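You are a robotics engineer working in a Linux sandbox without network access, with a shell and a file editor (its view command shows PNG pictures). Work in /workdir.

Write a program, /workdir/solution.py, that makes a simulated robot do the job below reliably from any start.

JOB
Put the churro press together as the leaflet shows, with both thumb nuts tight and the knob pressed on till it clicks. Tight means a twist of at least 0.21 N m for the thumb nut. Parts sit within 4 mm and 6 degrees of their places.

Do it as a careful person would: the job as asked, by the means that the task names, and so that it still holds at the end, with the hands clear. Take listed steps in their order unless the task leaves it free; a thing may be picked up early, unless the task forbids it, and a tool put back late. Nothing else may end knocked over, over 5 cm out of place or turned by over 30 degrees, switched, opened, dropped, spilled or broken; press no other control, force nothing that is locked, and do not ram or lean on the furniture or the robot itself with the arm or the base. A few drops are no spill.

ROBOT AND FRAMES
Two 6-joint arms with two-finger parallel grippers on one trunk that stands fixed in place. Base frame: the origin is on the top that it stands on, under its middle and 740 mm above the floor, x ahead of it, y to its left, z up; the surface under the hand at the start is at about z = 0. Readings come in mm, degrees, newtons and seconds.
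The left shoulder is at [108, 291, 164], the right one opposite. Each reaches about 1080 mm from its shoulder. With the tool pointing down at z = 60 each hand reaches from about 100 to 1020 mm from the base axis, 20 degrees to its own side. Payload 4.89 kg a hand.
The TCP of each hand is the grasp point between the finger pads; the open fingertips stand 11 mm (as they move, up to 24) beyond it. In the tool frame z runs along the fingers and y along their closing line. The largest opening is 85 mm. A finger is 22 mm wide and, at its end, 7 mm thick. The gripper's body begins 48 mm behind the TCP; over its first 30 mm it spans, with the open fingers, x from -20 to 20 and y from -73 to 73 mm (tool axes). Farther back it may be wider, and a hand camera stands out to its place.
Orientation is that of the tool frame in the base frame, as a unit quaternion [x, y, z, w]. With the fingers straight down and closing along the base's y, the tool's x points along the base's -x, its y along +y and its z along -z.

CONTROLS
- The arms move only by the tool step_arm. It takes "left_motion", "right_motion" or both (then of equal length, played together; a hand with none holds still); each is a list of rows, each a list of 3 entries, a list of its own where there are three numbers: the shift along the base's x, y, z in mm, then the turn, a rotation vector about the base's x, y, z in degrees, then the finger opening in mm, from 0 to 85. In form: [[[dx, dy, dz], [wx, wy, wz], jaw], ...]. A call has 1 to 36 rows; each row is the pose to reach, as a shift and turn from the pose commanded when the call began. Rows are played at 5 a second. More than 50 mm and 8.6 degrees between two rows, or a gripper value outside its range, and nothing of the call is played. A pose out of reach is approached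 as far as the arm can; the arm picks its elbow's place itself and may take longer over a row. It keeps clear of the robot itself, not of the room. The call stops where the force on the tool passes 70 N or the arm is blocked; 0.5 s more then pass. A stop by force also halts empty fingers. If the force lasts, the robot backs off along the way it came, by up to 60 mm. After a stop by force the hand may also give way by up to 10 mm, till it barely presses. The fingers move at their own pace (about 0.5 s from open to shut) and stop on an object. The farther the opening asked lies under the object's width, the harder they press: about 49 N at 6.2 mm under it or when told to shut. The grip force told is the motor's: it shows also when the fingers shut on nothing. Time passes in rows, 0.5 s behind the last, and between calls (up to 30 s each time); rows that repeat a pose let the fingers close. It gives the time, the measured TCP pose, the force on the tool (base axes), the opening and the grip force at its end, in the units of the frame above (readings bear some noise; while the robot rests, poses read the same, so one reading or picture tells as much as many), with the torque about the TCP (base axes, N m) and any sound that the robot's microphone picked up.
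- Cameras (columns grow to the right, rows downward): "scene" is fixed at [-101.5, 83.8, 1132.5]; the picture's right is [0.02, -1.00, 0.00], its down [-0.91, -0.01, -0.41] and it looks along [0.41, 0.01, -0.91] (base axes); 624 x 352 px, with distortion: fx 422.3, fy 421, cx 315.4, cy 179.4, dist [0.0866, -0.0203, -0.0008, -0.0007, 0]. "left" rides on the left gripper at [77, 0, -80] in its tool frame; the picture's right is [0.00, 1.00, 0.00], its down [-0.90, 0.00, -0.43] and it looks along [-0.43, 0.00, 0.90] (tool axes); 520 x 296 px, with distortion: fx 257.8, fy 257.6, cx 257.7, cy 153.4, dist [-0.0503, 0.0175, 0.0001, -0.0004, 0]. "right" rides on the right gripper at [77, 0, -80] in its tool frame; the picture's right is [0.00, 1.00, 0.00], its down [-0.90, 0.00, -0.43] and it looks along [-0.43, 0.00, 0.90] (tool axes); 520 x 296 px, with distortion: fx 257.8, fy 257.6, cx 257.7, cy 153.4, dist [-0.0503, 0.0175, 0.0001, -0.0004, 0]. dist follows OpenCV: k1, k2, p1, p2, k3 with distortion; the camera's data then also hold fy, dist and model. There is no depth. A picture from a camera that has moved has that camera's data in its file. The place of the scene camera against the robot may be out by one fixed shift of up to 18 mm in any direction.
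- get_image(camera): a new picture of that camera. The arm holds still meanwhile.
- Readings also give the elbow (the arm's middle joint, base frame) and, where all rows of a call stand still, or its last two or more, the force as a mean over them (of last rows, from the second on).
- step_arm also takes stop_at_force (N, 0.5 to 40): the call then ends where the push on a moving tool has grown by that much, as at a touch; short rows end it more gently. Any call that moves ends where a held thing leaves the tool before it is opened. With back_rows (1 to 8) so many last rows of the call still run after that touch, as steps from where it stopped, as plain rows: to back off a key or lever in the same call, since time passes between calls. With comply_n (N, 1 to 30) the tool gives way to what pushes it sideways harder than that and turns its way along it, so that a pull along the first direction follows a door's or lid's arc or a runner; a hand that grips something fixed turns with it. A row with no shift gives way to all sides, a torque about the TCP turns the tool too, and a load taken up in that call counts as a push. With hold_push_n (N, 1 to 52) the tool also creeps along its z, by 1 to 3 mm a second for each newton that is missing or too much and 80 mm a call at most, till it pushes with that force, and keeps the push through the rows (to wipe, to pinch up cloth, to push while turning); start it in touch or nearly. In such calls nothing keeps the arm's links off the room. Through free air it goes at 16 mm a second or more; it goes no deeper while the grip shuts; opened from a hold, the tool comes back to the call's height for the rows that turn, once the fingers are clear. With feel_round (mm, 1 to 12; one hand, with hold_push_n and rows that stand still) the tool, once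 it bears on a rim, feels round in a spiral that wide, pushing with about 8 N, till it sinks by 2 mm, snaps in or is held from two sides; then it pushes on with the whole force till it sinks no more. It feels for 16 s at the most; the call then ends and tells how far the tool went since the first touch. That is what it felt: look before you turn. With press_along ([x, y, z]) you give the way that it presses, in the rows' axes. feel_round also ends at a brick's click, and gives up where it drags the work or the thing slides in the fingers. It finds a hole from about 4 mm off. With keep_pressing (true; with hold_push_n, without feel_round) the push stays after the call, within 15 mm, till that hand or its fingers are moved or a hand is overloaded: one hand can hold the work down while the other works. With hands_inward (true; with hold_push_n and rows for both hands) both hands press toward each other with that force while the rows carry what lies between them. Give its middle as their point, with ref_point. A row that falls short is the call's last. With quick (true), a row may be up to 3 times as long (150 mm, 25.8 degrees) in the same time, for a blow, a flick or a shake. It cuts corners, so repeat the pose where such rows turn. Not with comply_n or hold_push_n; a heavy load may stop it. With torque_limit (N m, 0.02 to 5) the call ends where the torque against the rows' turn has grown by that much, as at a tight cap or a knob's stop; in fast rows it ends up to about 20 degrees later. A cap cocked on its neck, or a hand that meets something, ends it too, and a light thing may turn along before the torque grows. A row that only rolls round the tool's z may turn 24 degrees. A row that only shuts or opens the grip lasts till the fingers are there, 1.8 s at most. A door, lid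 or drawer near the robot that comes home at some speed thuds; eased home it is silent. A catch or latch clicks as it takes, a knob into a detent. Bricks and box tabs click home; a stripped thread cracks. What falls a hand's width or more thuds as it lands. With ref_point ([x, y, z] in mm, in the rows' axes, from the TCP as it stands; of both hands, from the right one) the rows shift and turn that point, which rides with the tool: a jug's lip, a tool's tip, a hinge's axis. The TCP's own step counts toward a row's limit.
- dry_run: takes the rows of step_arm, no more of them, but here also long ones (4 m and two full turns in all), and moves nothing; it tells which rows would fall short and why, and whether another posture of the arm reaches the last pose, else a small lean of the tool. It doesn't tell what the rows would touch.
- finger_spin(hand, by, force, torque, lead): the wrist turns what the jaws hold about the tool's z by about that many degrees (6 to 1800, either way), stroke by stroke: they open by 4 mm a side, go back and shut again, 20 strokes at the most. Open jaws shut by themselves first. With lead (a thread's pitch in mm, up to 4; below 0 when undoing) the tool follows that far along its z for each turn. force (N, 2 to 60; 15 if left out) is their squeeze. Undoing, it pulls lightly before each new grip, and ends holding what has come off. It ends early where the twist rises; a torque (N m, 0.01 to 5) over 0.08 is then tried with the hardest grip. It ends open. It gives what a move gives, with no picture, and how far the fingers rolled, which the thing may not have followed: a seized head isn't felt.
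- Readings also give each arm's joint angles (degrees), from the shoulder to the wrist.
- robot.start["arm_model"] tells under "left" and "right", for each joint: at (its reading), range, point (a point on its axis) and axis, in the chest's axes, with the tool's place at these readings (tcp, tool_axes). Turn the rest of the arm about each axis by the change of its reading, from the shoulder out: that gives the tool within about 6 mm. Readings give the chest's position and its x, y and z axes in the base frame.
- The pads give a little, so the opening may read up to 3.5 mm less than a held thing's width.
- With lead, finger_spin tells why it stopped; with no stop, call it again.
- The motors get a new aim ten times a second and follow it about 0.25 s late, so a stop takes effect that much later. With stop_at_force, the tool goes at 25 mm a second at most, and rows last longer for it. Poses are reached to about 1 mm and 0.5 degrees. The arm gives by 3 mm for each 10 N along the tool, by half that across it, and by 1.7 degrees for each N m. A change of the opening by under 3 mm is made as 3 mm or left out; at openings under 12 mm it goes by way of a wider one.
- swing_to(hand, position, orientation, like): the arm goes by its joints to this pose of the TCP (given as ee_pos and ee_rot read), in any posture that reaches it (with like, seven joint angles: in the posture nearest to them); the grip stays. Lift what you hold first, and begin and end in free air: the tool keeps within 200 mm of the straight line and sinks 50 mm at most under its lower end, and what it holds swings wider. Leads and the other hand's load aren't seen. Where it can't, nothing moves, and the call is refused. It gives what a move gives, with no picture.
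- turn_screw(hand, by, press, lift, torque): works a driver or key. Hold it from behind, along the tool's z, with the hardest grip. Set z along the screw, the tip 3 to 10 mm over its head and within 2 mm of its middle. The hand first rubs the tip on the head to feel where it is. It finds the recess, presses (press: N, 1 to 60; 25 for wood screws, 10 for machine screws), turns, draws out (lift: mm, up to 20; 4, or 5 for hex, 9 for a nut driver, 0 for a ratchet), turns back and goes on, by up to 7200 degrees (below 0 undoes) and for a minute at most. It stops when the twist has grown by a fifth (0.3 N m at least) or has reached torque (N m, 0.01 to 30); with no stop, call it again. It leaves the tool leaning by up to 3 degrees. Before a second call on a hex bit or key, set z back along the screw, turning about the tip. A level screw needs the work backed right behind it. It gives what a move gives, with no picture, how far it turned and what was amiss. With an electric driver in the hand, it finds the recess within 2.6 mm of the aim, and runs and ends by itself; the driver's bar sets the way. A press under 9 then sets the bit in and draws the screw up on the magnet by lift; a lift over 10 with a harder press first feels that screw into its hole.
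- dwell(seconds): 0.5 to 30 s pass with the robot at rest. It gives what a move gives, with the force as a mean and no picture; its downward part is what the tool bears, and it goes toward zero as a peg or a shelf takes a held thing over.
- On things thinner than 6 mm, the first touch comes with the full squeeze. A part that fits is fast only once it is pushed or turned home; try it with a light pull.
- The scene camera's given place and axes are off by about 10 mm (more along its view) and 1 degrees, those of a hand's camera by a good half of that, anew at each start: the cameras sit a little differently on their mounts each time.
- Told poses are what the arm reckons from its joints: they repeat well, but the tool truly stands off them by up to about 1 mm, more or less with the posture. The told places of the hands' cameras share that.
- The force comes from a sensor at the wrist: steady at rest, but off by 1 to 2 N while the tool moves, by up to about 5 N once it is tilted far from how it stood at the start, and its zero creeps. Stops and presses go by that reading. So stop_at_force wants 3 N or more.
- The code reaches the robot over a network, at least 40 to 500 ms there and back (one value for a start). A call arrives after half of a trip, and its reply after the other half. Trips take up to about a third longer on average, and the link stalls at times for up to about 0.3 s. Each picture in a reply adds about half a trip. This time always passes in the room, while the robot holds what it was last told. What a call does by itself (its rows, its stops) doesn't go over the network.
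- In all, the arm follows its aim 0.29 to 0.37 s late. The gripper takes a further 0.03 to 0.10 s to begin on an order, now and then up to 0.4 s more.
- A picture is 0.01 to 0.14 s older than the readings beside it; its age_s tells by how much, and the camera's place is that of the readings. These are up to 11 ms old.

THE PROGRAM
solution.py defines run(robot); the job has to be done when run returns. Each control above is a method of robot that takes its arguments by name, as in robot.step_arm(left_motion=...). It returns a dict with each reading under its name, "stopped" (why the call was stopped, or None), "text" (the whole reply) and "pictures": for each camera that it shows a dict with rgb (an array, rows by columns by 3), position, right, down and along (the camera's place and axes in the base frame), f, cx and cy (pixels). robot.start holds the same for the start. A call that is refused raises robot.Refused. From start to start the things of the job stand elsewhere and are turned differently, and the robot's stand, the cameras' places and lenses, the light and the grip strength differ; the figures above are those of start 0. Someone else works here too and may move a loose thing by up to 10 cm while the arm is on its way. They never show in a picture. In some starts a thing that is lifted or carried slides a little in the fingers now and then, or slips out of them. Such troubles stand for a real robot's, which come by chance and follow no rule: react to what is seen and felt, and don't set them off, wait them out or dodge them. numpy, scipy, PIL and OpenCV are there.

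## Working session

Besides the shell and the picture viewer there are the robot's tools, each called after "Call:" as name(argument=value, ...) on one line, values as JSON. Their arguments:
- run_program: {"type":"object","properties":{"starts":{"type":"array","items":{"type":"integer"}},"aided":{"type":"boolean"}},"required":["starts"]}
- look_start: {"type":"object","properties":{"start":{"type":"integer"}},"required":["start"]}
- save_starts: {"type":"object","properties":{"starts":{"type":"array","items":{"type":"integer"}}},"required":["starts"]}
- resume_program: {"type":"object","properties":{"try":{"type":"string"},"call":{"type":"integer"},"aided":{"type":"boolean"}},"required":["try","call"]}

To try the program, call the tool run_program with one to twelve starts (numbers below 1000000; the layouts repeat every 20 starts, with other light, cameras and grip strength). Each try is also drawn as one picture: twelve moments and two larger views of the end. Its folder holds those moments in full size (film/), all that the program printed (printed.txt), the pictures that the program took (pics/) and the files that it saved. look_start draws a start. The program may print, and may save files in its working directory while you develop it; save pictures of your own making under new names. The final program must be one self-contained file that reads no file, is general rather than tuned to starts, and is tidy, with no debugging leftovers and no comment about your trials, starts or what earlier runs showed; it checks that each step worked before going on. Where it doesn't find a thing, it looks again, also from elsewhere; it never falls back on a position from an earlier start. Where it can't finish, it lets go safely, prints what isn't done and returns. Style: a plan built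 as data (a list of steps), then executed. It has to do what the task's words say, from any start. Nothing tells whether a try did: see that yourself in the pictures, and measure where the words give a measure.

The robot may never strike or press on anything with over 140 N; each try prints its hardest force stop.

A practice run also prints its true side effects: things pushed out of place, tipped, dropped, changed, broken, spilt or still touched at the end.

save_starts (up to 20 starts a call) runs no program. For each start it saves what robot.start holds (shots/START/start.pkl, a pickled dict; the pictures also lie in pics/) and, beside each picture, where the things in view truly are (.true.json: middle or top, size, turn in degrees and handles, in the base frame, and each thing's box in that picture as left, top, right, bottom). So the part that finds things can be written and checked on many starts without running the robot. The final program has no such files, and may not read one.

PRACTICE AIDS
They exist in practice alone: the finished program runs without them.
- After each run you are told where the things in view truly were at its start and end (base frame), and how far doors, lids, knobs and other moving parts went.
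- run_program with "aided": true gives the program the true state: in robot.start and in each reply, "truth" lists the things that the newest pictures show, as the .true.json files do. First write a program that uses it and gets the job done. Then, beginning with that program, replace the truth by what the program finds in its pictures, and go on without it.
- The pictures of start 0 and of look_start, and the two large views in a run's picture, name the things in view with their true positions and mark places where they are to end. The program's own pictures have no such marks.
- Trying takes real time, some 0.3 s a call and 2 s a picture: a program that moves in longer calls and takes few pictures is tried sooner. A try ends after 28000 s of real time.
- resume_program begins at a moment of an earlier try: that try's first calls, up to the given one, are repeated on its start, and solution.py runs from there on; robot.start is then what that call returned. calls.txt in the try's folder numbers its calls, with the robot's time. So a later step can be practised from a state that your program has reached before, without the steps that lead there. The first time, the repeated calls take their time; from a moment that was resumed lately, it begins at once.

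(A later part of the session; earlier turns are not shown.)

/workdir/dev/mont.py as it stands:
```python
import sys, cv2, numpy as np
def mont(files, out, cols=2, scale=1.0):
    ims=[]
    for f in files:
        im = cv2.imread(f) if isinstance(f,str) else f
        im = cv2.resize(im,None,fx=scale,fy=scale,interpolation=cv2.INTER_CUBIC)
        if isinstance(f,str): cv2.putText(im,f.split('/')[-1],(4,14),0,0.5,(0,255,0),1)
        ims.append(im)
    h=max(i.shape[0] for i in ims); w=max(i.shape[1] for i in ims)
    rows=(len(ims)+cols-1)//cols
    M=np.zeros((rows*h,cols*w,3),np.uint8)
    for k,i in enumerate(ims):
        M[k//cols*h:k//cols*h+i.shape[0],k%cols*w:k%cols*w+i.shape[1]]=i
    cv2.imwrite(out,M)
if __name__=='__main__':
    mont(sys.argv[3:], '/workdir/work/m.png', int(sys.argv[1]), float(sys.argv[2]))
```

Call:
run_program(starts=[0], aided=true)

```text
start 0: the program ran to its end; ended at 103 s after 77 calls; force stops 0; side effects: pressed on wall west with the arm or base; picture: runs/004_start0/film.png
truly, at the start (base frame, mm): star nozzle middle [288.0, 293.0, 12.0], turned 153.0 degrees; press barrel middle [307.0, -115.0, 50.0], turned 32.0 degrees; plunger middle [304.0, 215.0, 83.0], turned -88.0 degrees; yoke bar middle [15.0, -195.0, 6.0], turned -138.0 degrees; thumb nut middle [250.0, -255.0, 8.0], turned 95.0 degrees; thumb nut middle [377.0, 12.0, 8.0], turned -134.0 degrees; plunger knob middle [104.0, -47.0, 17.0], turned 132.0 degrees; leaflet middle [546.0, 27.0, 133.0], turned -92.0 degrees
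truly, at the end (base frame, mm): star nozzle middle [288.0, 293.0, 12.0], turned 153.0 degrees; press barrel middle [307.0, -115.0, 50.0], turned 32.0 degrees; plunger middle [304.0, 215.0, 83.0], turned -88.0 degrees; yoke bar middle [15.0, -195.0, 6.0], turned -138.0 degrees; thumb nut middle [250.0, -255.0, 8.0], turned 95.0 degrees; thumb nut middle [377.0, 12.0, 8.0], turned -134.0 degrees; plunger knob middle [122.0, -122.0, 17.0], turned 131.0 degrees; wooden ring middle [180.0, 220.0, 10.0], turned -90.0 degrees; leaflet middle [546.0, 27.0, 133.0], turned -92.0 degrees
1  0.16] [-0.23 -0.15 -0.04] stop None F [1.5, 0.0, -0.7] w 84.8 t 49.3 []
move right [ 300 -100  330] err [-0.2  0.3 -0.1] [ 0.    0.11 -0.11] stop None F [0.1, -0.1, -0.3] w 84.8 t 51.7 []
move right [ 200 -120  250] err [0.1 0.1 0.4] [-0.03 -0.36  0.33] stop None F [-0.2, 0.0, -0.3] w 85.2 t 56.2 []
move right [110.4 -53.4 117.6] err [ 0.04 -0.34 -0.5 ] [ 0.    0.   -0.28] stop None F [-0.2, -0.1, -0.1] w 84.8 t 57.8 []
move right [147.9 -72.3 104.4] err [0.32 0.54 0.03] [ 0.14  0.56 -0.03] stop None F [-3.0, 0.2, 0.4] w 85.2 t 59.8 []
move right [ 200 -120  250] err [-0.3 -0.5  0.5] [-0.11  0.04  0.33] stop None F [-0.5, -0.1, -0.3] w 85.2 t 61.7 []
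move right [  36.6 -216.6  151.8] err [25.83 26.27 12.45] [-0.52 -0.65 -1.05] stop stopped in row 5 (right hand): the arm was blocked (forearm on something outside); the commanded pose is now the measured one F [-0.3, -0.2, -0.4] w 84.8 t 64.7 []
move right [  -3.3 -176.7  103.6] err [-0.15 -0.15  0.19] [ 0.09 -0.22  0.03] stop None F [1.8, -0.5, -0.2] w 85.2 t 66.4 []
move right [ 200 -120  300] err [ 0.3 -0.2 -0.1] [ 0.    0.16 -0.16] stop None F [-0.3, -0.5, -0.3] w 84.8 t 69.0 []
move right [ 420 -100  400] err [ 0.2  0.4 -0.6] [-0.11 -0.23 -0.11] stop None F [-0.7, -0.1, -0.3] w 85.2 t 72.2 []
move left [480 350 400] err [-0.2 -0.2  0.1] [0. 0. 0.] stop None F [0.2, 0.4, 0.6] w 85.2 t 74.2 []
move left [450 120 520] err [ 0.4  0.  -0.3] [ 0.   -0.27 -0.12] stop None F [0.3, 0.1, 0.5] w 85.2 t 77.8 []
move right [ 450 -100  480] err [-0.2 -0.4  0. ] [0.   0.23 0.11] stop None F [0.0, -0.1, -0.2] w 84.8 t 79.9 []
move right [ 450 -100  480] err [-0.1  0.7  1. ] [0.   0.23 0.11] stop None F [-0.1, 0.2, -0.3] w 30.0 t 81.9 []
move right [ 450 -100  480] err [ 0.5  0.  -0.6] [ 0.08  0.24 -0.32] stop None F [0.0, -0.2, 0.1] w 30.0 t 86.0 []
move right [ 450 -100  480] err [-0.7 -0.2  0.5] [ 0.08 -0.24  0.16] stop None F [-0.2, -0.3, -0.1] w 50.0 t 87.9 []
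move right [ 450 -100  480] err [ 0.5 -0.2 -0.7] [0.08 0.24 0.16] stop None F [0.2, -0.4, -0.5] w 85.2 t 89.9 []
move left [480 350 400] err [ 0.1 -0.3  0.3] [0.11 0.23 0.11] stop None F [0.0, -0.5, 0.6] w 85.2 t 93.9 []
move left [400 400 250] err [-0.2  0.2 -0.3] [-0.17  0.3  -0.1 ] stop None F [0.1, -0.2, 1.3] w 85.2 t 98.2 []
move left [283.9 285.9  76.5] err [-0.1   0.    0.12] [0. 0. 0.] stop None F [-0.1, 0.3, 1.1] w 85.2 t 100.2 []
move left [329.2 364.4 139.1] err [0.56 0.27 0.19] [ 0.01 -0.3   0.2 ] stop None F [0.1, -0.4, -0.1] w 85.2 t 102.4 []
```

```bash
cd /workdir/runs/004_start0; cat printed.txt | cut -c1-200 | head -30; python3 -c "
import pickle,sys,cv2
sys.path.insert(0,'/workdir/dev')
from mont import mont
S=pickle.load(open('shots.pkl','rb'))
print([(i,s['tag']) for i,s in enumerate(S)])
mont([S[i]['rgb'][...,::-1] for i in (16,17,19,20,22,23,24,25)],'/workdir/work/m.png',2,1.5)
mont([S[i]['rgb'][...,::-1] for i in (27,28,29,30,31,33,34,3)],'/workdir/work/m1.png',2,1.5)
"
```

```text
move right [ 300 -100  330] err [-0.1 -0.3  0.1] [-0.11 -0.11 -0.11] stop None F [0.1, -0.1, -0.2] w 85.2 t 1.3 []
move right [ 300 -100  330] err [ 0.1 -0.2 -0.4] [-0.11  0.   -0.11] stop None F [0.1, -0.1, 0.1] w 85.2 t 2.9 []
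move right [ 300 -100  330] err [0.1 0.4 0.6] [0.34 0.   0.46] stop None F [-0.2, 0.3, -0.7] w 70.0 t 4.9 []
move right [ 300 -100  330] err [ 0.   0.6 -0.5] [-0.11  0.   -0.11] stop None F [-0.1, 0.1, -0.5] w 55.2 t 6.8 []
move right [ 300 -100  330] err [-0.1 -0.4 -0.4] [-0.11  0.   -0.11] stop None F [0.0, 0.0, -0.2] w 40.0 t 8.9 []
move right [ 300 -100  330] err [ 0.1 -0.3  0.4] [-0.11  0.   -0.11] stop None F [-0.1, 0.0, -0.1] w 25.2 t 10.8 []
move right [ 300 -100  330] err [ 0.1 -0.3  0.4] [-0.11  0.   -0.11] stop None F [-0.3, -0.2, -0.4] w 10.0 t 12.9 []
move right [ 300 -100  330] err [ 0.3  0.6 -1. ] [0.46 0.   0.34] stop None F [-0.1, 0.2, -0.3] w 0.0 t 14.8 []
move right [ 300 -100  330] err [-1.  -0.2  0.7] [-0.23  0.   -0.11] stop None F [0.0, -0.1, -0.2] w 85.2 t 16.7 []
move right [275.   91.2 226.7] err [ 0.6   0.1  -0.52] [0.08 0.08 0.16] stop None F [0.2, -0.3, -0.2] w 85.2 t 20.3 []
move right [256.5  83.5 226.7] err [ 0.13 -0.13  0.98] [ 0.17 -0.19 -0.18] stop None F [0.5, 0.2, -0.3] w 84.8 t 22.6 []
move right [248.8  65.  226.7] err [-0.1  -0.5  -0.42] [0.11 0.   0.11] stop None F [0.1, 0.0, -0.1] w 84.8 t 24.9 []
move right [256.5  46.5 226.7] err [ 0.13  0.53 -0.22] [-0.04  0.11 -0.23] stop None F [0.2, 0.0, -0.4] w 85.2 t 27.2 []
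move right [275.   38.8 226.7] err [-0.6   0.4  -0.52] [0.   0.   0.16] stop None F [-0.3, -0.1, -0.1] w 84.8 t 29.6 []
move right [293.5  46.5 226.7] err [-0.13 -0.47  0.08] [-0.04 -0.11  0.33] stop None F [-0.5, -0.7, -0.4] w 84.8 t 31.9 []
move right [300.8  60.5 226.7] err [0.7  0.55 0.88] [ 0.13  0.22 -0.33] stop None F [-0.2, -0.1, -0.1] w 84.8 t 34.2 []
move right [275.   87.1 227.4] err [-0.2  -0.24 -0.04] [-0.2  -0.35 -0.1 ] stop None F [1.3, -0.3, 0.6] w 85.2 t 37.5 []
move right [275.  -20.6 223.5] err [-0.1  -0.26 -0.04] [ 0.2  -0.35  0.1 ] stop None F [-1.3, 0.0, -1.0] w 84.8 t 39.9 []
move right [219.4 -87.7 232.8] err [ 0.19 -0.16 -0.51] [0.19 0.38 0.31] stop None F [-1.4, 1.7, -1.6] w 84.8 t 41.9 []
move right [231.6  65.  262.8] err [-0.1   0.6  -0.24] [-0.23  0.34 -0.23] stop None F [-0.6, -0.2, 0.0] w 84.8 t 45.1 []
move right [309.  65. 225.] err [ 0.06 -0.6   0.12] [ 0.58 -0.18 -0.01] stop None F [-2.3, 0.2, 0.8] w 85.2 t 47.0 []
move right [189.4  65.  223.5] err [0.24 0.1  0.16] [-0.23 -0.15 -0.04] stop None F [1.5, 0.0, -0.7] w 84.8 t 49.3 []
move right [ 300 -100  330] err [-0.2  0.3 -0.1] [ 0.    0.11 -0.11] stop None F [0.1, -0.1, -0.3] w 84.8 t 51.7 []
move right [ 200 -120  250] err [0.1 0.1 0.4] [-0.03 -0.36  0.33] stop None F [-0.2, 0.0, -0.3] w 85.2 t 56.2 []
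move right [110.4 -53.4 117.6] err [ 0.04 -0.34 -0.5 ] [ 0.    0.   -0.28] stop None F [-0.2, -0.1, -0.1] w 84.8 t 57.8 []
move right [147.9 -72.3 104.4] err [0.32 0.54 0.03] [ 0.14  0.56 -0.03] stop None F [-3.0, 0.2, 0.4] w 85.2 t 59.8 []
move right [ 200 -120  250] err [-0.3 -0.5  0.5] [-0.11  0.04  0.33] stop None F [-0.5, -0.1, -0.3] w 85.2 t 61.7 []
move right [  36.6 -216.6  151.8] err [25.83 26.27 12.45] [-0.52 -0.65 -1.05] stop stopped in row 5 (right hand): the arm was blocked (forearm on something outside); the commanded pose is now the meas
move right [  -3.3 -176.7  103.6] err [-0.15 -0.15  0.19] [ 0.09 -0.22  0.03] stop None F [1.8, -0.5, -0.2] w 85.2 t 66.4 []
move right [ 200 -120  300] err [ 0.3 -0.2 -0.1] [ 0.    0.16 -0.16] stop None F [-0.3, -0.5, -0.3] w 84.8 t 69.0 []
[(0, 'jaw'), (1, 'jaw'), (2, 'jaw'), (3, 'jaw'), (4, 'jaw'), (5, 'jaw'), (6, 'jaw'), (7, 'jaw'), (8, 'base'), (9, 'base'), (10, 'base'), (11, 'base'), (12, 'base'), (13, 'base'), (14, 'base'), (15, 'base'), (16, 'base'), (17, 'base'), (18, 'base'), (19, 'base'), (20, 'base'), (21, ''), (22, 'knob'), (23, 'knob'), (24, 'yoke'), (25, 'yoke'), (26, 'hand'), (27, 'hand'), (28, 'hand'), (29, 'hand'), (30, 'hand'), (31, 'hand'), (32, ''), (33, 'nozzle'), (34, 'nozzle')]
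```

View /workdir/work/m.png

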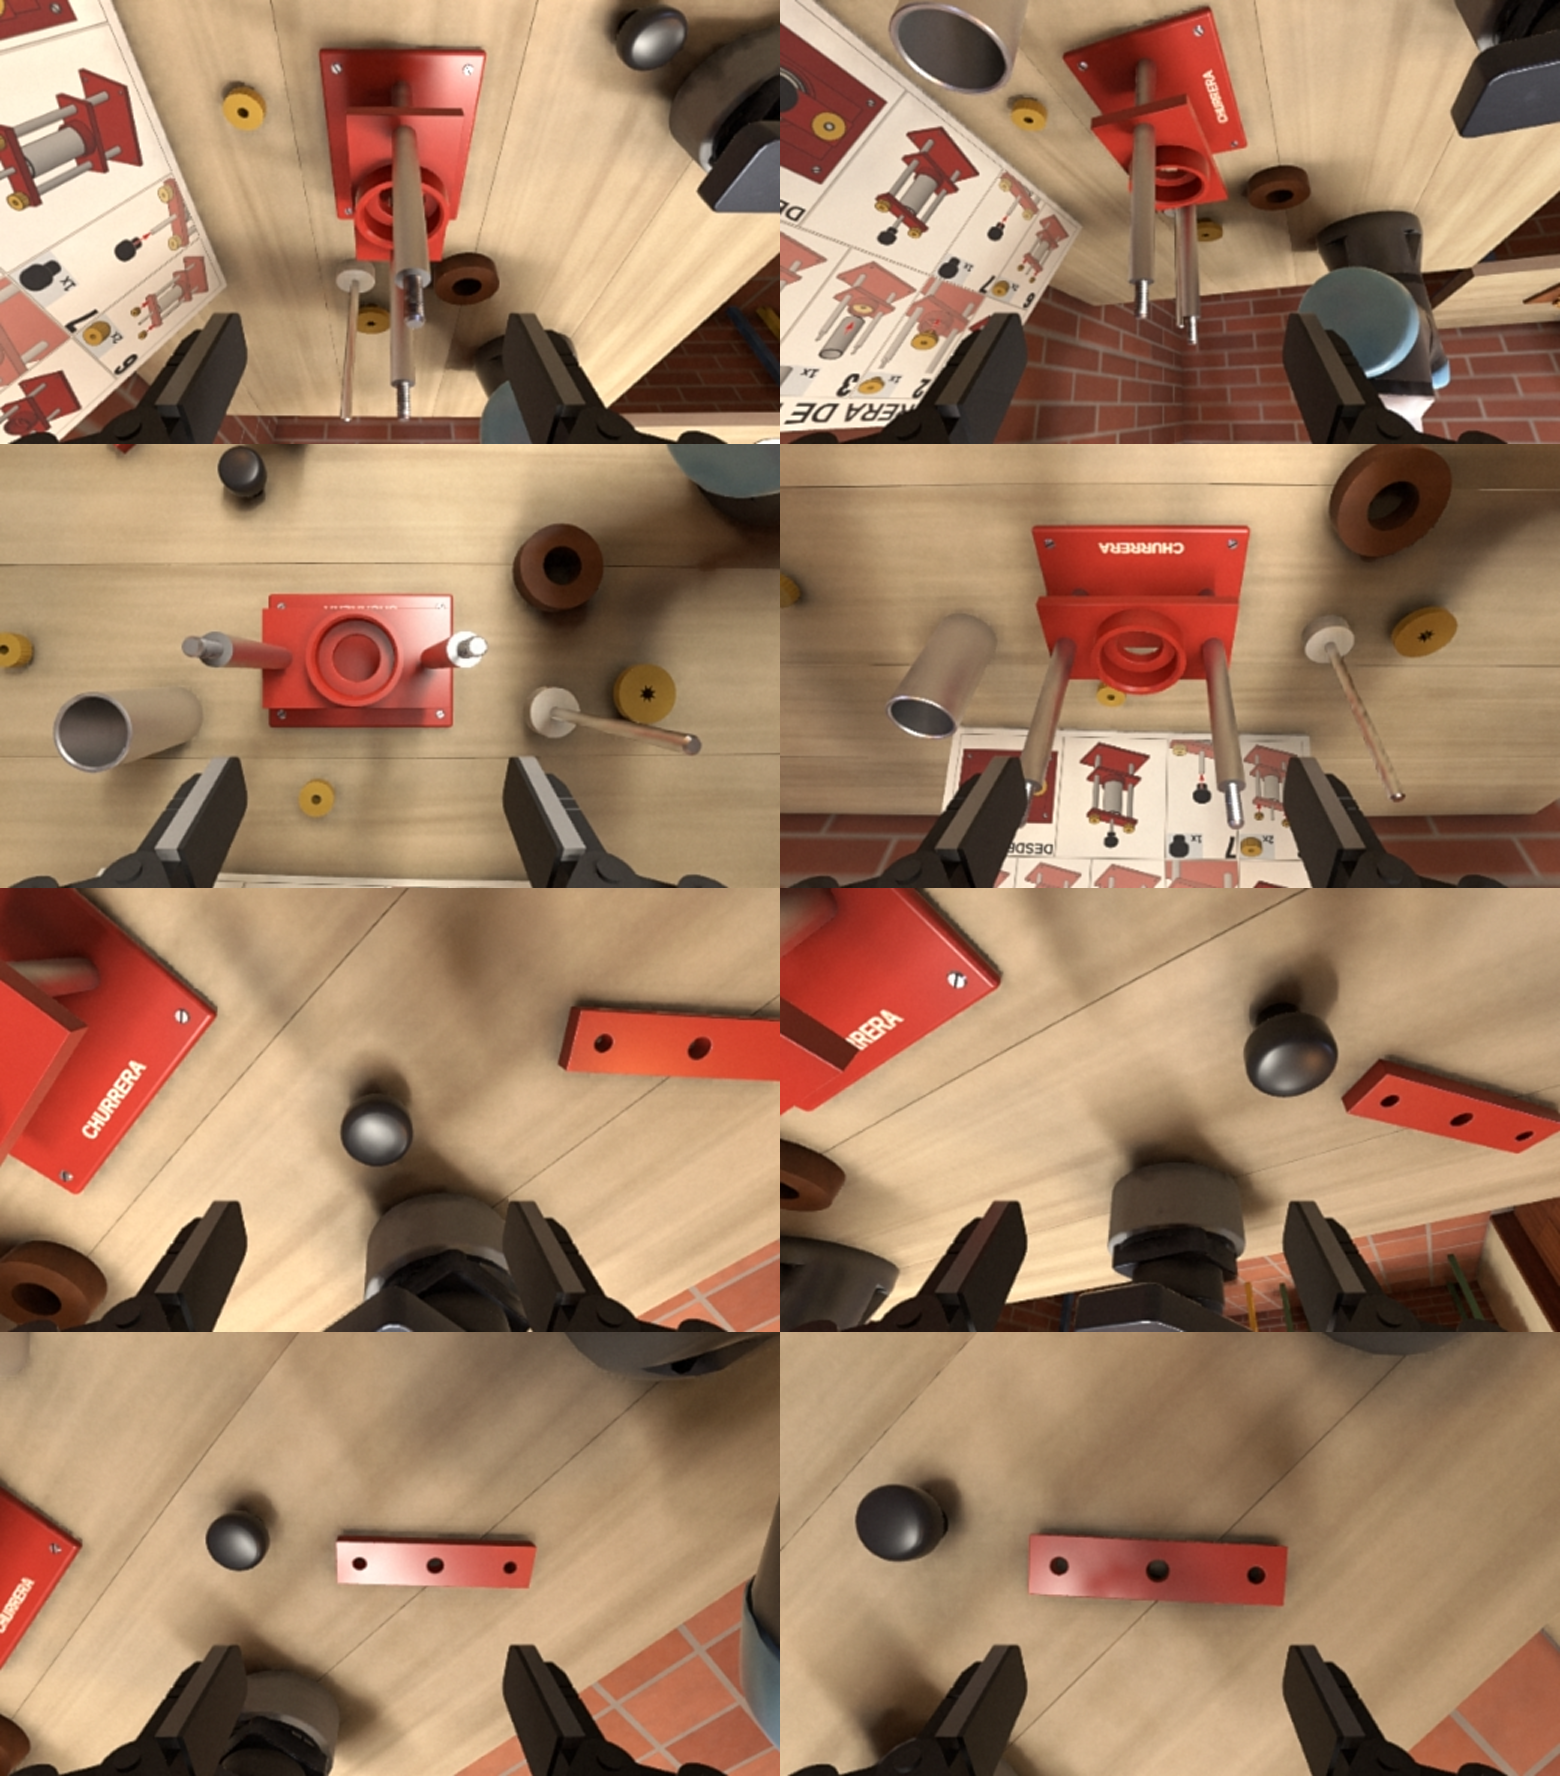

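View /workdir/work/m1.png

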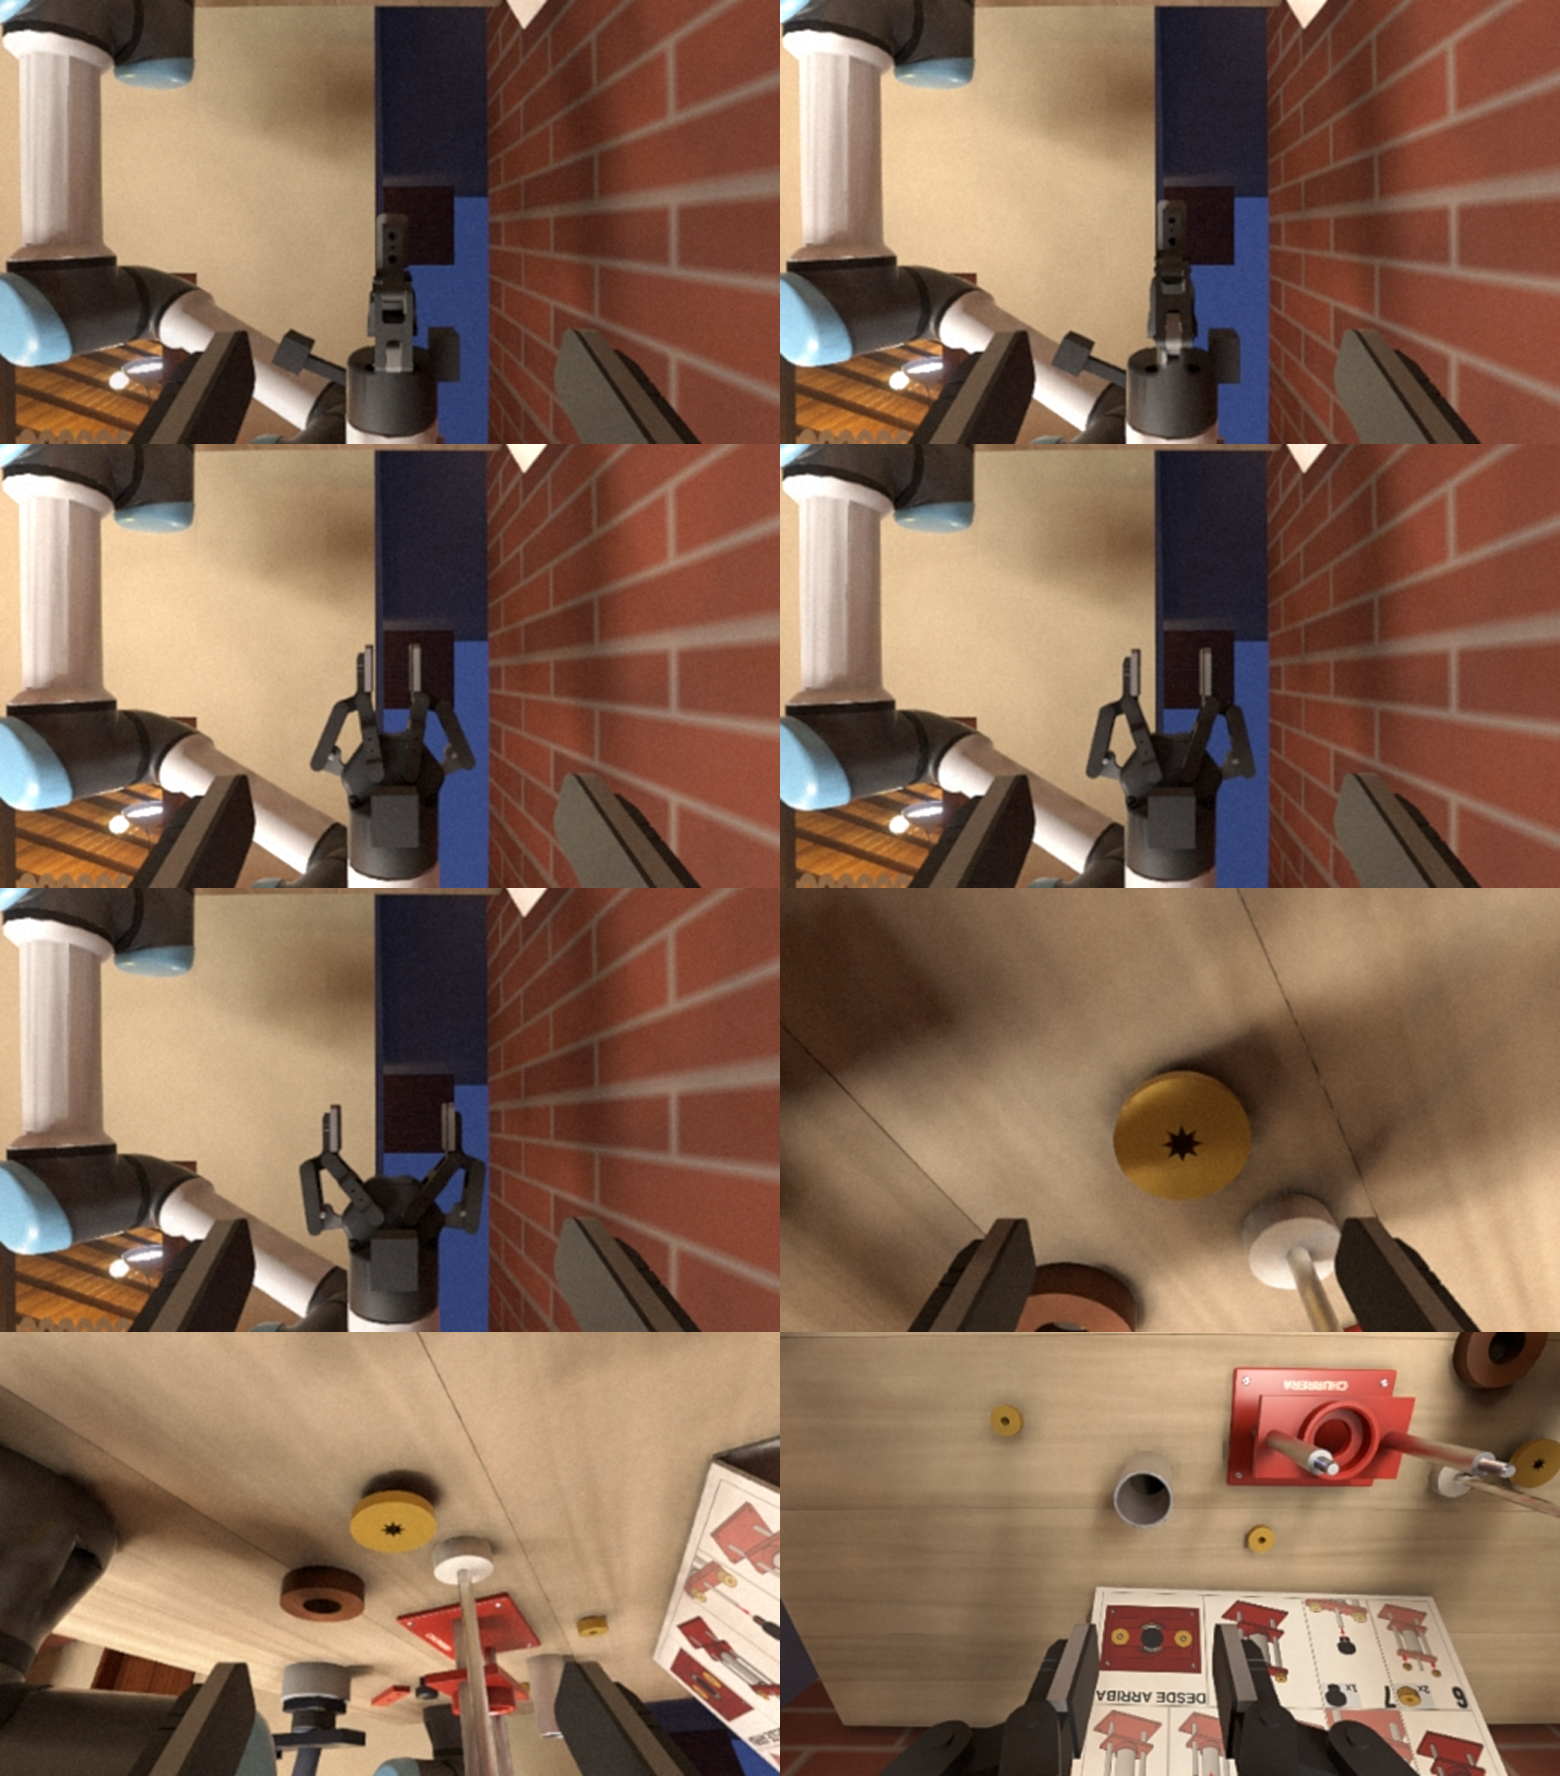

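```bash
cd /workdir; python3 -c "
import pickle,sys,cv2,numpy as np
from scipy.spatial.transform import Rotation as Rot
np.set_printoptions(precision=2,suppress=True,linewidth=200)
S=pickle.load(open('runs/004_start0/shots.pkl','rb'))
def mount(pic,rd,h):
    R=Rot.from_quat(rd[h+'_ee_rot']).as_matrix(); p=np.array(rd[h+'_ee_pos'])
    C=np.array([pic['right'],pic['down'],pic['along']]).T
    M=R.T@C
    return np.r_[R.T@(pic['position']-p), np.degrees(np.arctan2(-M[0,2],M[2,2])), np.degrees(M[1,2]), np.degrees(M[0,0])]
for s in S[:24]:
    if s['cam']!='scene': print(s['cam'],mount(s,s['reading'],s['cam']), s['age_s'])
for i in range(8):
    d=pickle.load(open(f'shots/{i}/start.pkl','rb'))
    print(i,[mount(d['pictures'][h],d,h) for h in ('left','right')])
"
```

```text
right [ 76.6   -0.21 -78.1   25.46   0.04   0.03] 0.049
right [ 76.7    0.08 -78.    25.48   0.04  -0.05] 0.028
right [ 76.6   -0.21 -78.1   25.48   0.05   0.03] 0.02
right [ 76.5   -0.01 -78.    25.47   0.03   0.03] 0.029
right [ 76.6   -0.11 -78.3   25.47   0.03   0.05] 0.017
right [ 76.6   -0.11 -78.2   25.46   0.03   0.05] 0.02
right [ 76.9   -0.11 -78.41  25.48  -0.05   0.09] 0.022
right [ 76.4    0.03 -78.3   25.46   0.04   0.01] 0.048
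right [ 77.01   0.21 -78.49  25.4   -0.09  -0.13] 0.026
right [ 76.56   0.18 -78.22  25.37   0.    -0.08] 0.031
right [ 76.6    0.41 -77.9   25.43  -0.08  -0.11] 0.033
right [ 76.51   0.18 -78.26  25.43   0.01  -0.04] 0.024
right [ 77.    -0.38 -78.1   25.54  -0.01  -0.08] 0.049
right [ 77.65  -0.6  -78.86  25.58  -0.01  -0.1 ] 0.04
right [ 77.03   0.42 -78.22  25.51  -0.07  -0.07] 0.025
right [ 76.55  -0.38 -77.43  25.49   0.1    0.17] 0.048
right [ 77.28  -0.31 -78.41  25.35   0.08  -0.07] 0.022
right [ 77.67  -0.38 -78.35  25.5    0.    -0.01] 0.024
right [ 76.87  -0.62 -78.54  25.47   0.15   0.09] 0.037
right [ 76.45   0.04 -78.35  25.57  -0.04  -0.1 ] 0.02
right [ 76.94   0.05 -78.29  25.28  -0.04  -0.08] 0.041
right [ 77.29   0.11 -78.    25.68  -0.09  -0.1 ] 0.025
right [ 77.67  -0.14 -78.48  25.35   0.07  -0.03] 0.038
0 [array([ 77.1 ,   0.2 , -79.4 ,  25.4 ,  -0.02,  -0.05]), array([ 76.7 ,  -0.31, -77.8 ,  25.46,   0.04,   0.03])]
1 [array([ 76.7 ,   0.3 , -79.7 ,  25.46,  -0.02,   0.01]), array([ 76.7 ,   0.1 , -77.9 ,  25.51,  -0.03,  -0.05])]
2 [array([ 76.84,  -0.5 , -79.75,  25.49,  -0.1 ,  -0.13]), array([ 77.4 ,  -0.1 , -77.9 ,  25.56,  -0.05,  -0.1 ])]
3 [array([ 76.84,  -0.25, -79.65,  25.38,  -0.  ,  -0.03]), array([ 76.84,  -0.25, -78.35,  25.42,   0.  ,  -0.01])]
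4 [array([ 77.3 ,   0.2 , -79.6 ,  25.45,  -0.06,  -0.02]), array([ 77.  ,   0.3 , -78.3 ,  25.44,  -0.01,  -0.03])]
5 [array([ 77.2 ,  -0.1 , -79.5 ,  25.5 ,   0.05,  -0.03]), array([ 77.3 ,  -0.3 , -78.4 ,  25.5 ,   0.07,  -0.03])]
6 [array([ 76.7 ,  -0.3 , -79.5 ,  25.42,  -0.05,   0.01]), array([ 76.9 ,  -0.2 , -78.1 ,  25.4 ,  -0.07,  -0.01])]
7 [array([ 76.9 ,   0.14, -79.6 ,  25.56,   0.03,  -0.03]), array([ 76.54,   0.3 , -78.25,  25.48,   0.  ,   0.01])]
```

```bash
cd /workdir/dev; cat > ba0.py <<'EOF'
import pickle,sys,cv2,numpy as np
from scipy.spatial.transform import Rotation as Rot
from scipy.optimize import least_squares
np.set_printoptions(precision=2,suppress=True,linewidth=200)
S=pickle.load(open('/workdir/runs/004_start0/shots.pkl','rb'))
def proj(pic,corr,P):
    C=np.array([pic['right'],pic['down'],pic['along']]).T
    p=pic['position']+C@corr[:3]; C=C@Rot.from_rotvec(corr[3:],degrees=True).as_matrix()
    X=(np.atleast_2d(P)-p)@C
    x=X[:,:2]/X[:,2:]; r2=(x**2).sum(1,keepdims=True); k=pic['dist']
    x=x*(1+k[0]*r2+k[1]*r2**2)
    return x*[pic['f'],pic['fy']]+[pic['cx'],pic['cy']]
# names: s=screw, h=shelf top corner, t=stud top; signs (x,y)
obs={16:((0,0),{'s+-':(336,68),'s--':(469,70),'s++':(349,211),'t-':(415,322),'t+':(404,415),'h+-':(347,116),'h--':(464,116),'h++':(354,261),'h-+':(443,261)}),
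19:((0,444),{'s--':(281,606),'s-+':(441,606),'s+-':(281,714),'s++':(441,714),'t-':(190,646),'t+':(478,646),'h--':(263,609),'h+-':(263,707),'h-+':(453,609),'h++':(453,709)}),
20:((780,444),{'s--':(1050,544),'s-+':(1233,544),'t+':(1237,823),'h--':(1037,603),'h-+':(1241,604)}),
17:((780,0),{'s+-':(1083,66),'s--':(1199,31),'s-+':(1235,144),'t-':(1143,317),'t+':(1193,343),'h+-':(1093,127),'h--':(1192,107),'h-+':(1227,199)}),
22:((0,888),{'s--':(182,1016),'s-+':(67,1176),'h--':(71,1031)}),
3:((780,1332),{'s--':(1246,1380),'s-+':(1385,1383),'s+-':(1238,1475),'t-':(1332,1469),'t+':(1509,1471),'h-+':(1415,1398),'h++':(1397,1479)})}
def pts(q):
    x,y,yaw,sx,sy,sz,hx,hy,hz,ty,tz=q
    R=Rot.from_euler('z',yaw,degrees=True).as_matrix(); o=np.array([x,y,0]); d={}
    for a,sa in (('+',1),('-',-1)):
        d['t'+a]=o+R@[0,sa*ty,tz]
        for b,sb in (('+',1),('-',-1)):
            d['s'+a+b]=o+R@[sa*sx,sb*sy,sz]; d['h'+a+b]=o+R@[sa*hx,sb*hy,hz]
    return d
def res(v):
    d=pts(v[6:]); r=[]
    for i,(off,o) in obs.items():
        for k,uv in o.items():
            r+=list(proj(S[i],v[:6],d[k])[0]-((np.array(uv)-off+.5)/1.5-.5))
    return np.r_[r,v[:3]/10,v[3:6]/1]
v=least_squares(res,np.r_[np.zeros(6),275,65,0,45,68,8,35,68,70,52,200],loss='soft_l1')
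print(v.x, np.std(v.fun)); print(v.fun)
EOF
python3 ba0.py
```

```text
[  2.92  -2.78  -9.93   0.25   0.37  -0.06 260.59  49.78  -0.12  46.12  68.32   6.39  34.66  65.83  68.12  52.29 197.64] 0.733885222253597
[ 0.37  0.21 -0.53 -0.22 -0.45  0.72  0.44 -0.61  0.08  1.97 -0.32 -0.42  0.09  0.31  1.85 -0.36 -1.73 -0.05  0.59  0.36 -0.02  0.69  0.58 -0.04 -0.18  0.    1.52 -0.09  0.4   0.24 -0.06 -0.5  -0.06
  0.25 -1.24 -0.14 -1.39 -1.   -0.61 -0.69  0.28 -0.32 -0.39  0.53 -0.86  0.61 -1.16  0.38 -0.2   0.4   0.09  0.   -0.29  0.3  -0.89 -0.62 -0.17 -0.33 -1.15  1.24 -3.12 -1.55  0.31  0.22  1.14 -0.04
 -0.57 -0.15  0.45  0.25  0.44  0.07  0.15 -0.21  0.79 -0.1   0.46 -0.35  0.6  -0.    1.24 -0.17 -0.04 -0.08  0.29 -0.28 -0.99  0.25  0.37 -0.06]
```

```bash
cd /workdir/dev; cat > dims.py <<'EOF'
import pickle,sys,cv2,numpy as np
from scipy.spatial.transform import Rotation as Rot
from scipy.optimize import least_squares
from scipy.ndimage import map_coordinates
from mont import mont
np.set_printoptions(precision=2,suppress=True,linewidth=200)
def cam(pic,corr):
    C=np.array([pic['right'],pic['down'],pic['along']]).T
    return pic['position']+C@corr[:3], C@Rot.from_rotvec(corr[3:],degrees=True).as_matrix()
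def proj(pic,corr,P):
    p,C=cam(pic,corr)
    X=(np.atleast_2d(P)-p)@C
    x=X[:,:2]/X[:,2:]; r2=(x**2).sum(1,keepdims=True); k=pic['dist']
    x=x*(1+k[0]*r2+k[1]*r2**2)
    return x*[pic['f'],pic['fy']]+[pic['cx'],pic['cy']]
def circ(c,r,z,n=48):
    a=np.arange(n)*2*np.pi/n
    return np.c_[c[0]+r*np.cos(a),c[1]+r*np.sin(a),np.full(n,z)], np.c_[-np.sin(a),np.cos(a),0*a]
def seg(a,b,n=16):
    a=np.array(a,float);b=np.array(b,float);t=(np.arange(n)+.5)/n*.9+.05
    return a+t[:,None]*(b-a), np.tile((b-a)/np.linalg.norm(b-a),(n,1))
def rect(hx,hy,z):
    c=[(hx,hy,z),(-hx,hy,z),(-hx,-hy,z),(hx,-hy,z)]
    return [seg(c[i],c[(i+1)%4]) for i in range(4)]
def sil(c,r,z0,z1,eye,n=12):
    d=eye[:2]-c; D=np.linalg.norm(d); a0=np.arctan2(d[1],d[0]); da=np.arccos(min(1,r/D))
    return [seg([c[0]+r*np.cos(a),c[1]+r*np.sin(a),z0],[c[0]+r*np.cos(a),c[1]+r*np.sin(a),z1],n) for a in (a0+da,a0-da)]
def hidden(P,eye,solids):
    t=np.r_[np.arange(0.8,20,0.5),np.arange(20,260,2.)]
    d=eye-P; d/=np.linalg.norm(d,axis=1,keepdims=True)
    Q=P[:,None]+d[:,None]*t[None,:,None]; h=np.zeros(len(P),bool); e=0.25
    for s in solids:
        inz=(Q[...,2]>s[-2]+e)&(Q[...,2]<s[-1]-e)
        if s[0]=='box': m=(abs(Q[...,0])<s[1]-e)&(abs(Q[...,1])<s[2]-e)
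        else:
            r=np.hypot(Q[...,0]-s[1][0],Q[...,1]-s[1][1]); m=(r<s[2]-e)&(r>s[3]+e if s[3] else True)
        h|=(m&inz).any(1)
    return h
def search(img,uv,n,rng):
    s=np.arange(-rng-1,rng+1.01,0.25); t=n[:,::-1]*[1,-1]
    prof=0
    for o in (-1,0,1):
        q=uv[:,None]+n[:,None]*s[None,:,None]+t[:,None]*o
        prof=prof+np.stack([map_coordinates(img[...,c],[q[...,1],q[...,0]],order=3,mode='nearest',prefilter=False) for c in range(3)],-1)/3
    g=np.linalg.norm(prof[:,4:]-prof[:,:-4],axis=-1); s=s[2:-2]
    pk=(g[:,1:-1]>=g[:,2:])&(g[:,1:-1]>g[:,:-2])
    sc=np.where(pk,g[:,1:-1]*np.exp(-.5*(s[1:-1]/rng)**2),0); k=sc.argmax(1)+1; i=np.arange(len(uv))
    a,b,c=g[i,k-1],g[i,k],g[i,k+1]
    off=s[k]+0.25*0.5*(a-c)/np.minimum(a-2*b+c,-1e-9)
    return off, np.where(sc.max(1)>0,b,0)
def fit(S,model,par,free,corr,freecorr,ranges=(4,3,2,1.5,1.5),draw=None,zoom=3):
    names=list(free); nc=6 if freecorr else 0
    def unpack(v):
        p=dict(par); p.update(zip(names,v[nc:])); return (v[:6] if freecorr else corr),p
    def world(pic,c,p):
        R=Rot.from_euler('z',p['yaw'],degrees=True).as_matrix(); o=np.array([p['x'],p['y'],p.get('z',0)])
        eye=(cam(pic,c)[0]-o)@R
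        cur,sol=model(p,eye)
        P=np.vstack([x[0] for x in cur]);T=np.vstack([x[1] for x in cur])
        return P@R.T+o,T@R.T,P,eye,sol,np.concatenate([[i]*len(x[0]) for i,x in enumerate(cur)])
    v=np.r_[corr[:nc],[par[n] for n in names]]
    for rng in ranges:
        c,p=unpack(v); M=[]
        for pic in S:
            W,T,P,eye,sol,ids=world(pic,c,p)
            uv=proj(pic,c,W); t=proj(pic,c,W+T*.5)-uv; t/=np.linalg.norm(t,axis=1,keepdims=True); n=t[:,::-1]*[1,-1]
            ok=~hidden(P,eye,sol)&(uv[:,0]>4)&(uv[:,0]<515)&(uv[:,1]>4)&(uv[:,1]<290)
            ok&=~((uv[:,1]>203)&((uv[:,0]<175)|(uv[:,0]>328)))
            img=(pic['rgb']/255.).astype(np.float32)**1.0
            off,g=search(img,uv,n,rng); ok&=g>0.02
            M.append((np.where(ok)[0],(uv+n*off[:,None])[ok],n[ok],np.minimum(1,g[ok]/0.1),ids[ok]))
        def res(v):
            c,p=unpack(v)
            return np.concatenate([((proj(pic,c,world(pic,c,p)[0][i])-q)*n).sum(1)*w for pic,(i,q,n,w,_) in zip(S,M)])
        r=least_squares(res,v,loss='cauchy',f_scale=0.4,max_nfev=12); v=r.x
    c,p=unpack(v)
    print('corr',c,'mad',np.median(abs(r.fun)).round(3),len(r.fun)); print({k:round(float(x),2) for k,x in p.items()})
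    if draw:
        out=[]
        for j in draw:
            pic=S[j]; i=M[j][0]; uv=proj(pic,c,world(pic,c,p)[0][i])
            lo=np.maximum(uv.min(0)-10,0).astype(int); hi=(uv.max(0)+10).astype(int)
            im=cv2.resize(pic['rgb'][lo[1]:hi[1],lo[0]:hi[0],::-1],None,fx=zoom,fy=zoom,interpolation=cv2.INTER_CUBIC)
            for u in (uv-lo+.5)*zoom-.5: cv2.circle(im,tuple(np.round(u).astype(int)),1,(0,255,0),-1)
            out.append(im)
        mont(out,'/workdir/work/m.png',2)
    return c,p
def frame(p,eye):
    cur=rect(p['px'],p['py'],p['pz'])+rect(p['hx'],p['hy'],p['hz'])+rect(p['hx'],p['hy'],p['hz0'])
    o=np.zeros(2)
    cur+=[circ(o,p['ro'],p['cz']),circ(o,p['ri'],p['cz']),circ(o,p['rh'],p['fz']),circ(o,p['ri'],p['fz']),circ(o,p['ro'],p['hz'])]
    sol=[('box',p['px'],p['py'],0,p['pz']),('box',p['hx'],p['hy'],p['hz0'],p['hz']),('cyl',o,p['ro'],p['ri'],p['hz']-1,p['cz'])]
    for s in (1,-1):
        c=np.array([0,s*p['ty']])
        cur+=sil(c,p['rp'],p['hz'],p['sz'],eye)+sil(c,p['rs'],p['sz'],p['tz'],eye,6)+[circ(c,p['rp'],p['sz'],20),circ(c,p['rs'],p['tz'],12)]
        sol+=[('cyl',c,p['rp'],0,0,p['sz']),('cyl',c,p['rs'],0,p['sz']-1,p['tz'])]
    return cur,sol
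if __name__=='__main__':
    S=pickle.load(open('/workdir/runs/004_start0/shots.pkl','rb'))
    par=dict(x=260.5,y=49.8,yaw=0,px=55,py=78,pz=6,hx=35,hy=66,hz=68,hz0=58,ro=31,ri=26.5,cz=84,rh=18,fz=68,ty=52,rp=7.5,sz=178,rs=4,tz=198)
    V=[S[i] for i in [7]+list(range(8,21))+[22]]
    c,p=fit(V,frame,par,list(par),np.array([2.92,-2.78,-9.93,.25,.37,-.06]),True,draw=[3,9,12,13])
EOF
time python3 dims.py
```

```text
corr [ 3.16 -2.86 -9.93  0.19  0.38  0.02] mad 0.207 5408
{'x': 260.71, 'y': 49.56, 'yaw': -0.09, 'px': 58.03, 'py': 80.15, 'pz': 3.17, 'hx': 34.84, 'hy': 65.92, 'hz': 68.29, 'hz0': 58.67, 'ro': 32.02, 'ri': 26.09, 'cz': 85.7, 'rh': 16.61, 'fz': 68.37, 'ty': 52.07, 'rp': 7.44, 'sz': 177.92, 'rs': 3.89, 'tz': 197.26}
real	0m15.829s
user	0m19.228s
sys	0m0.219s
```

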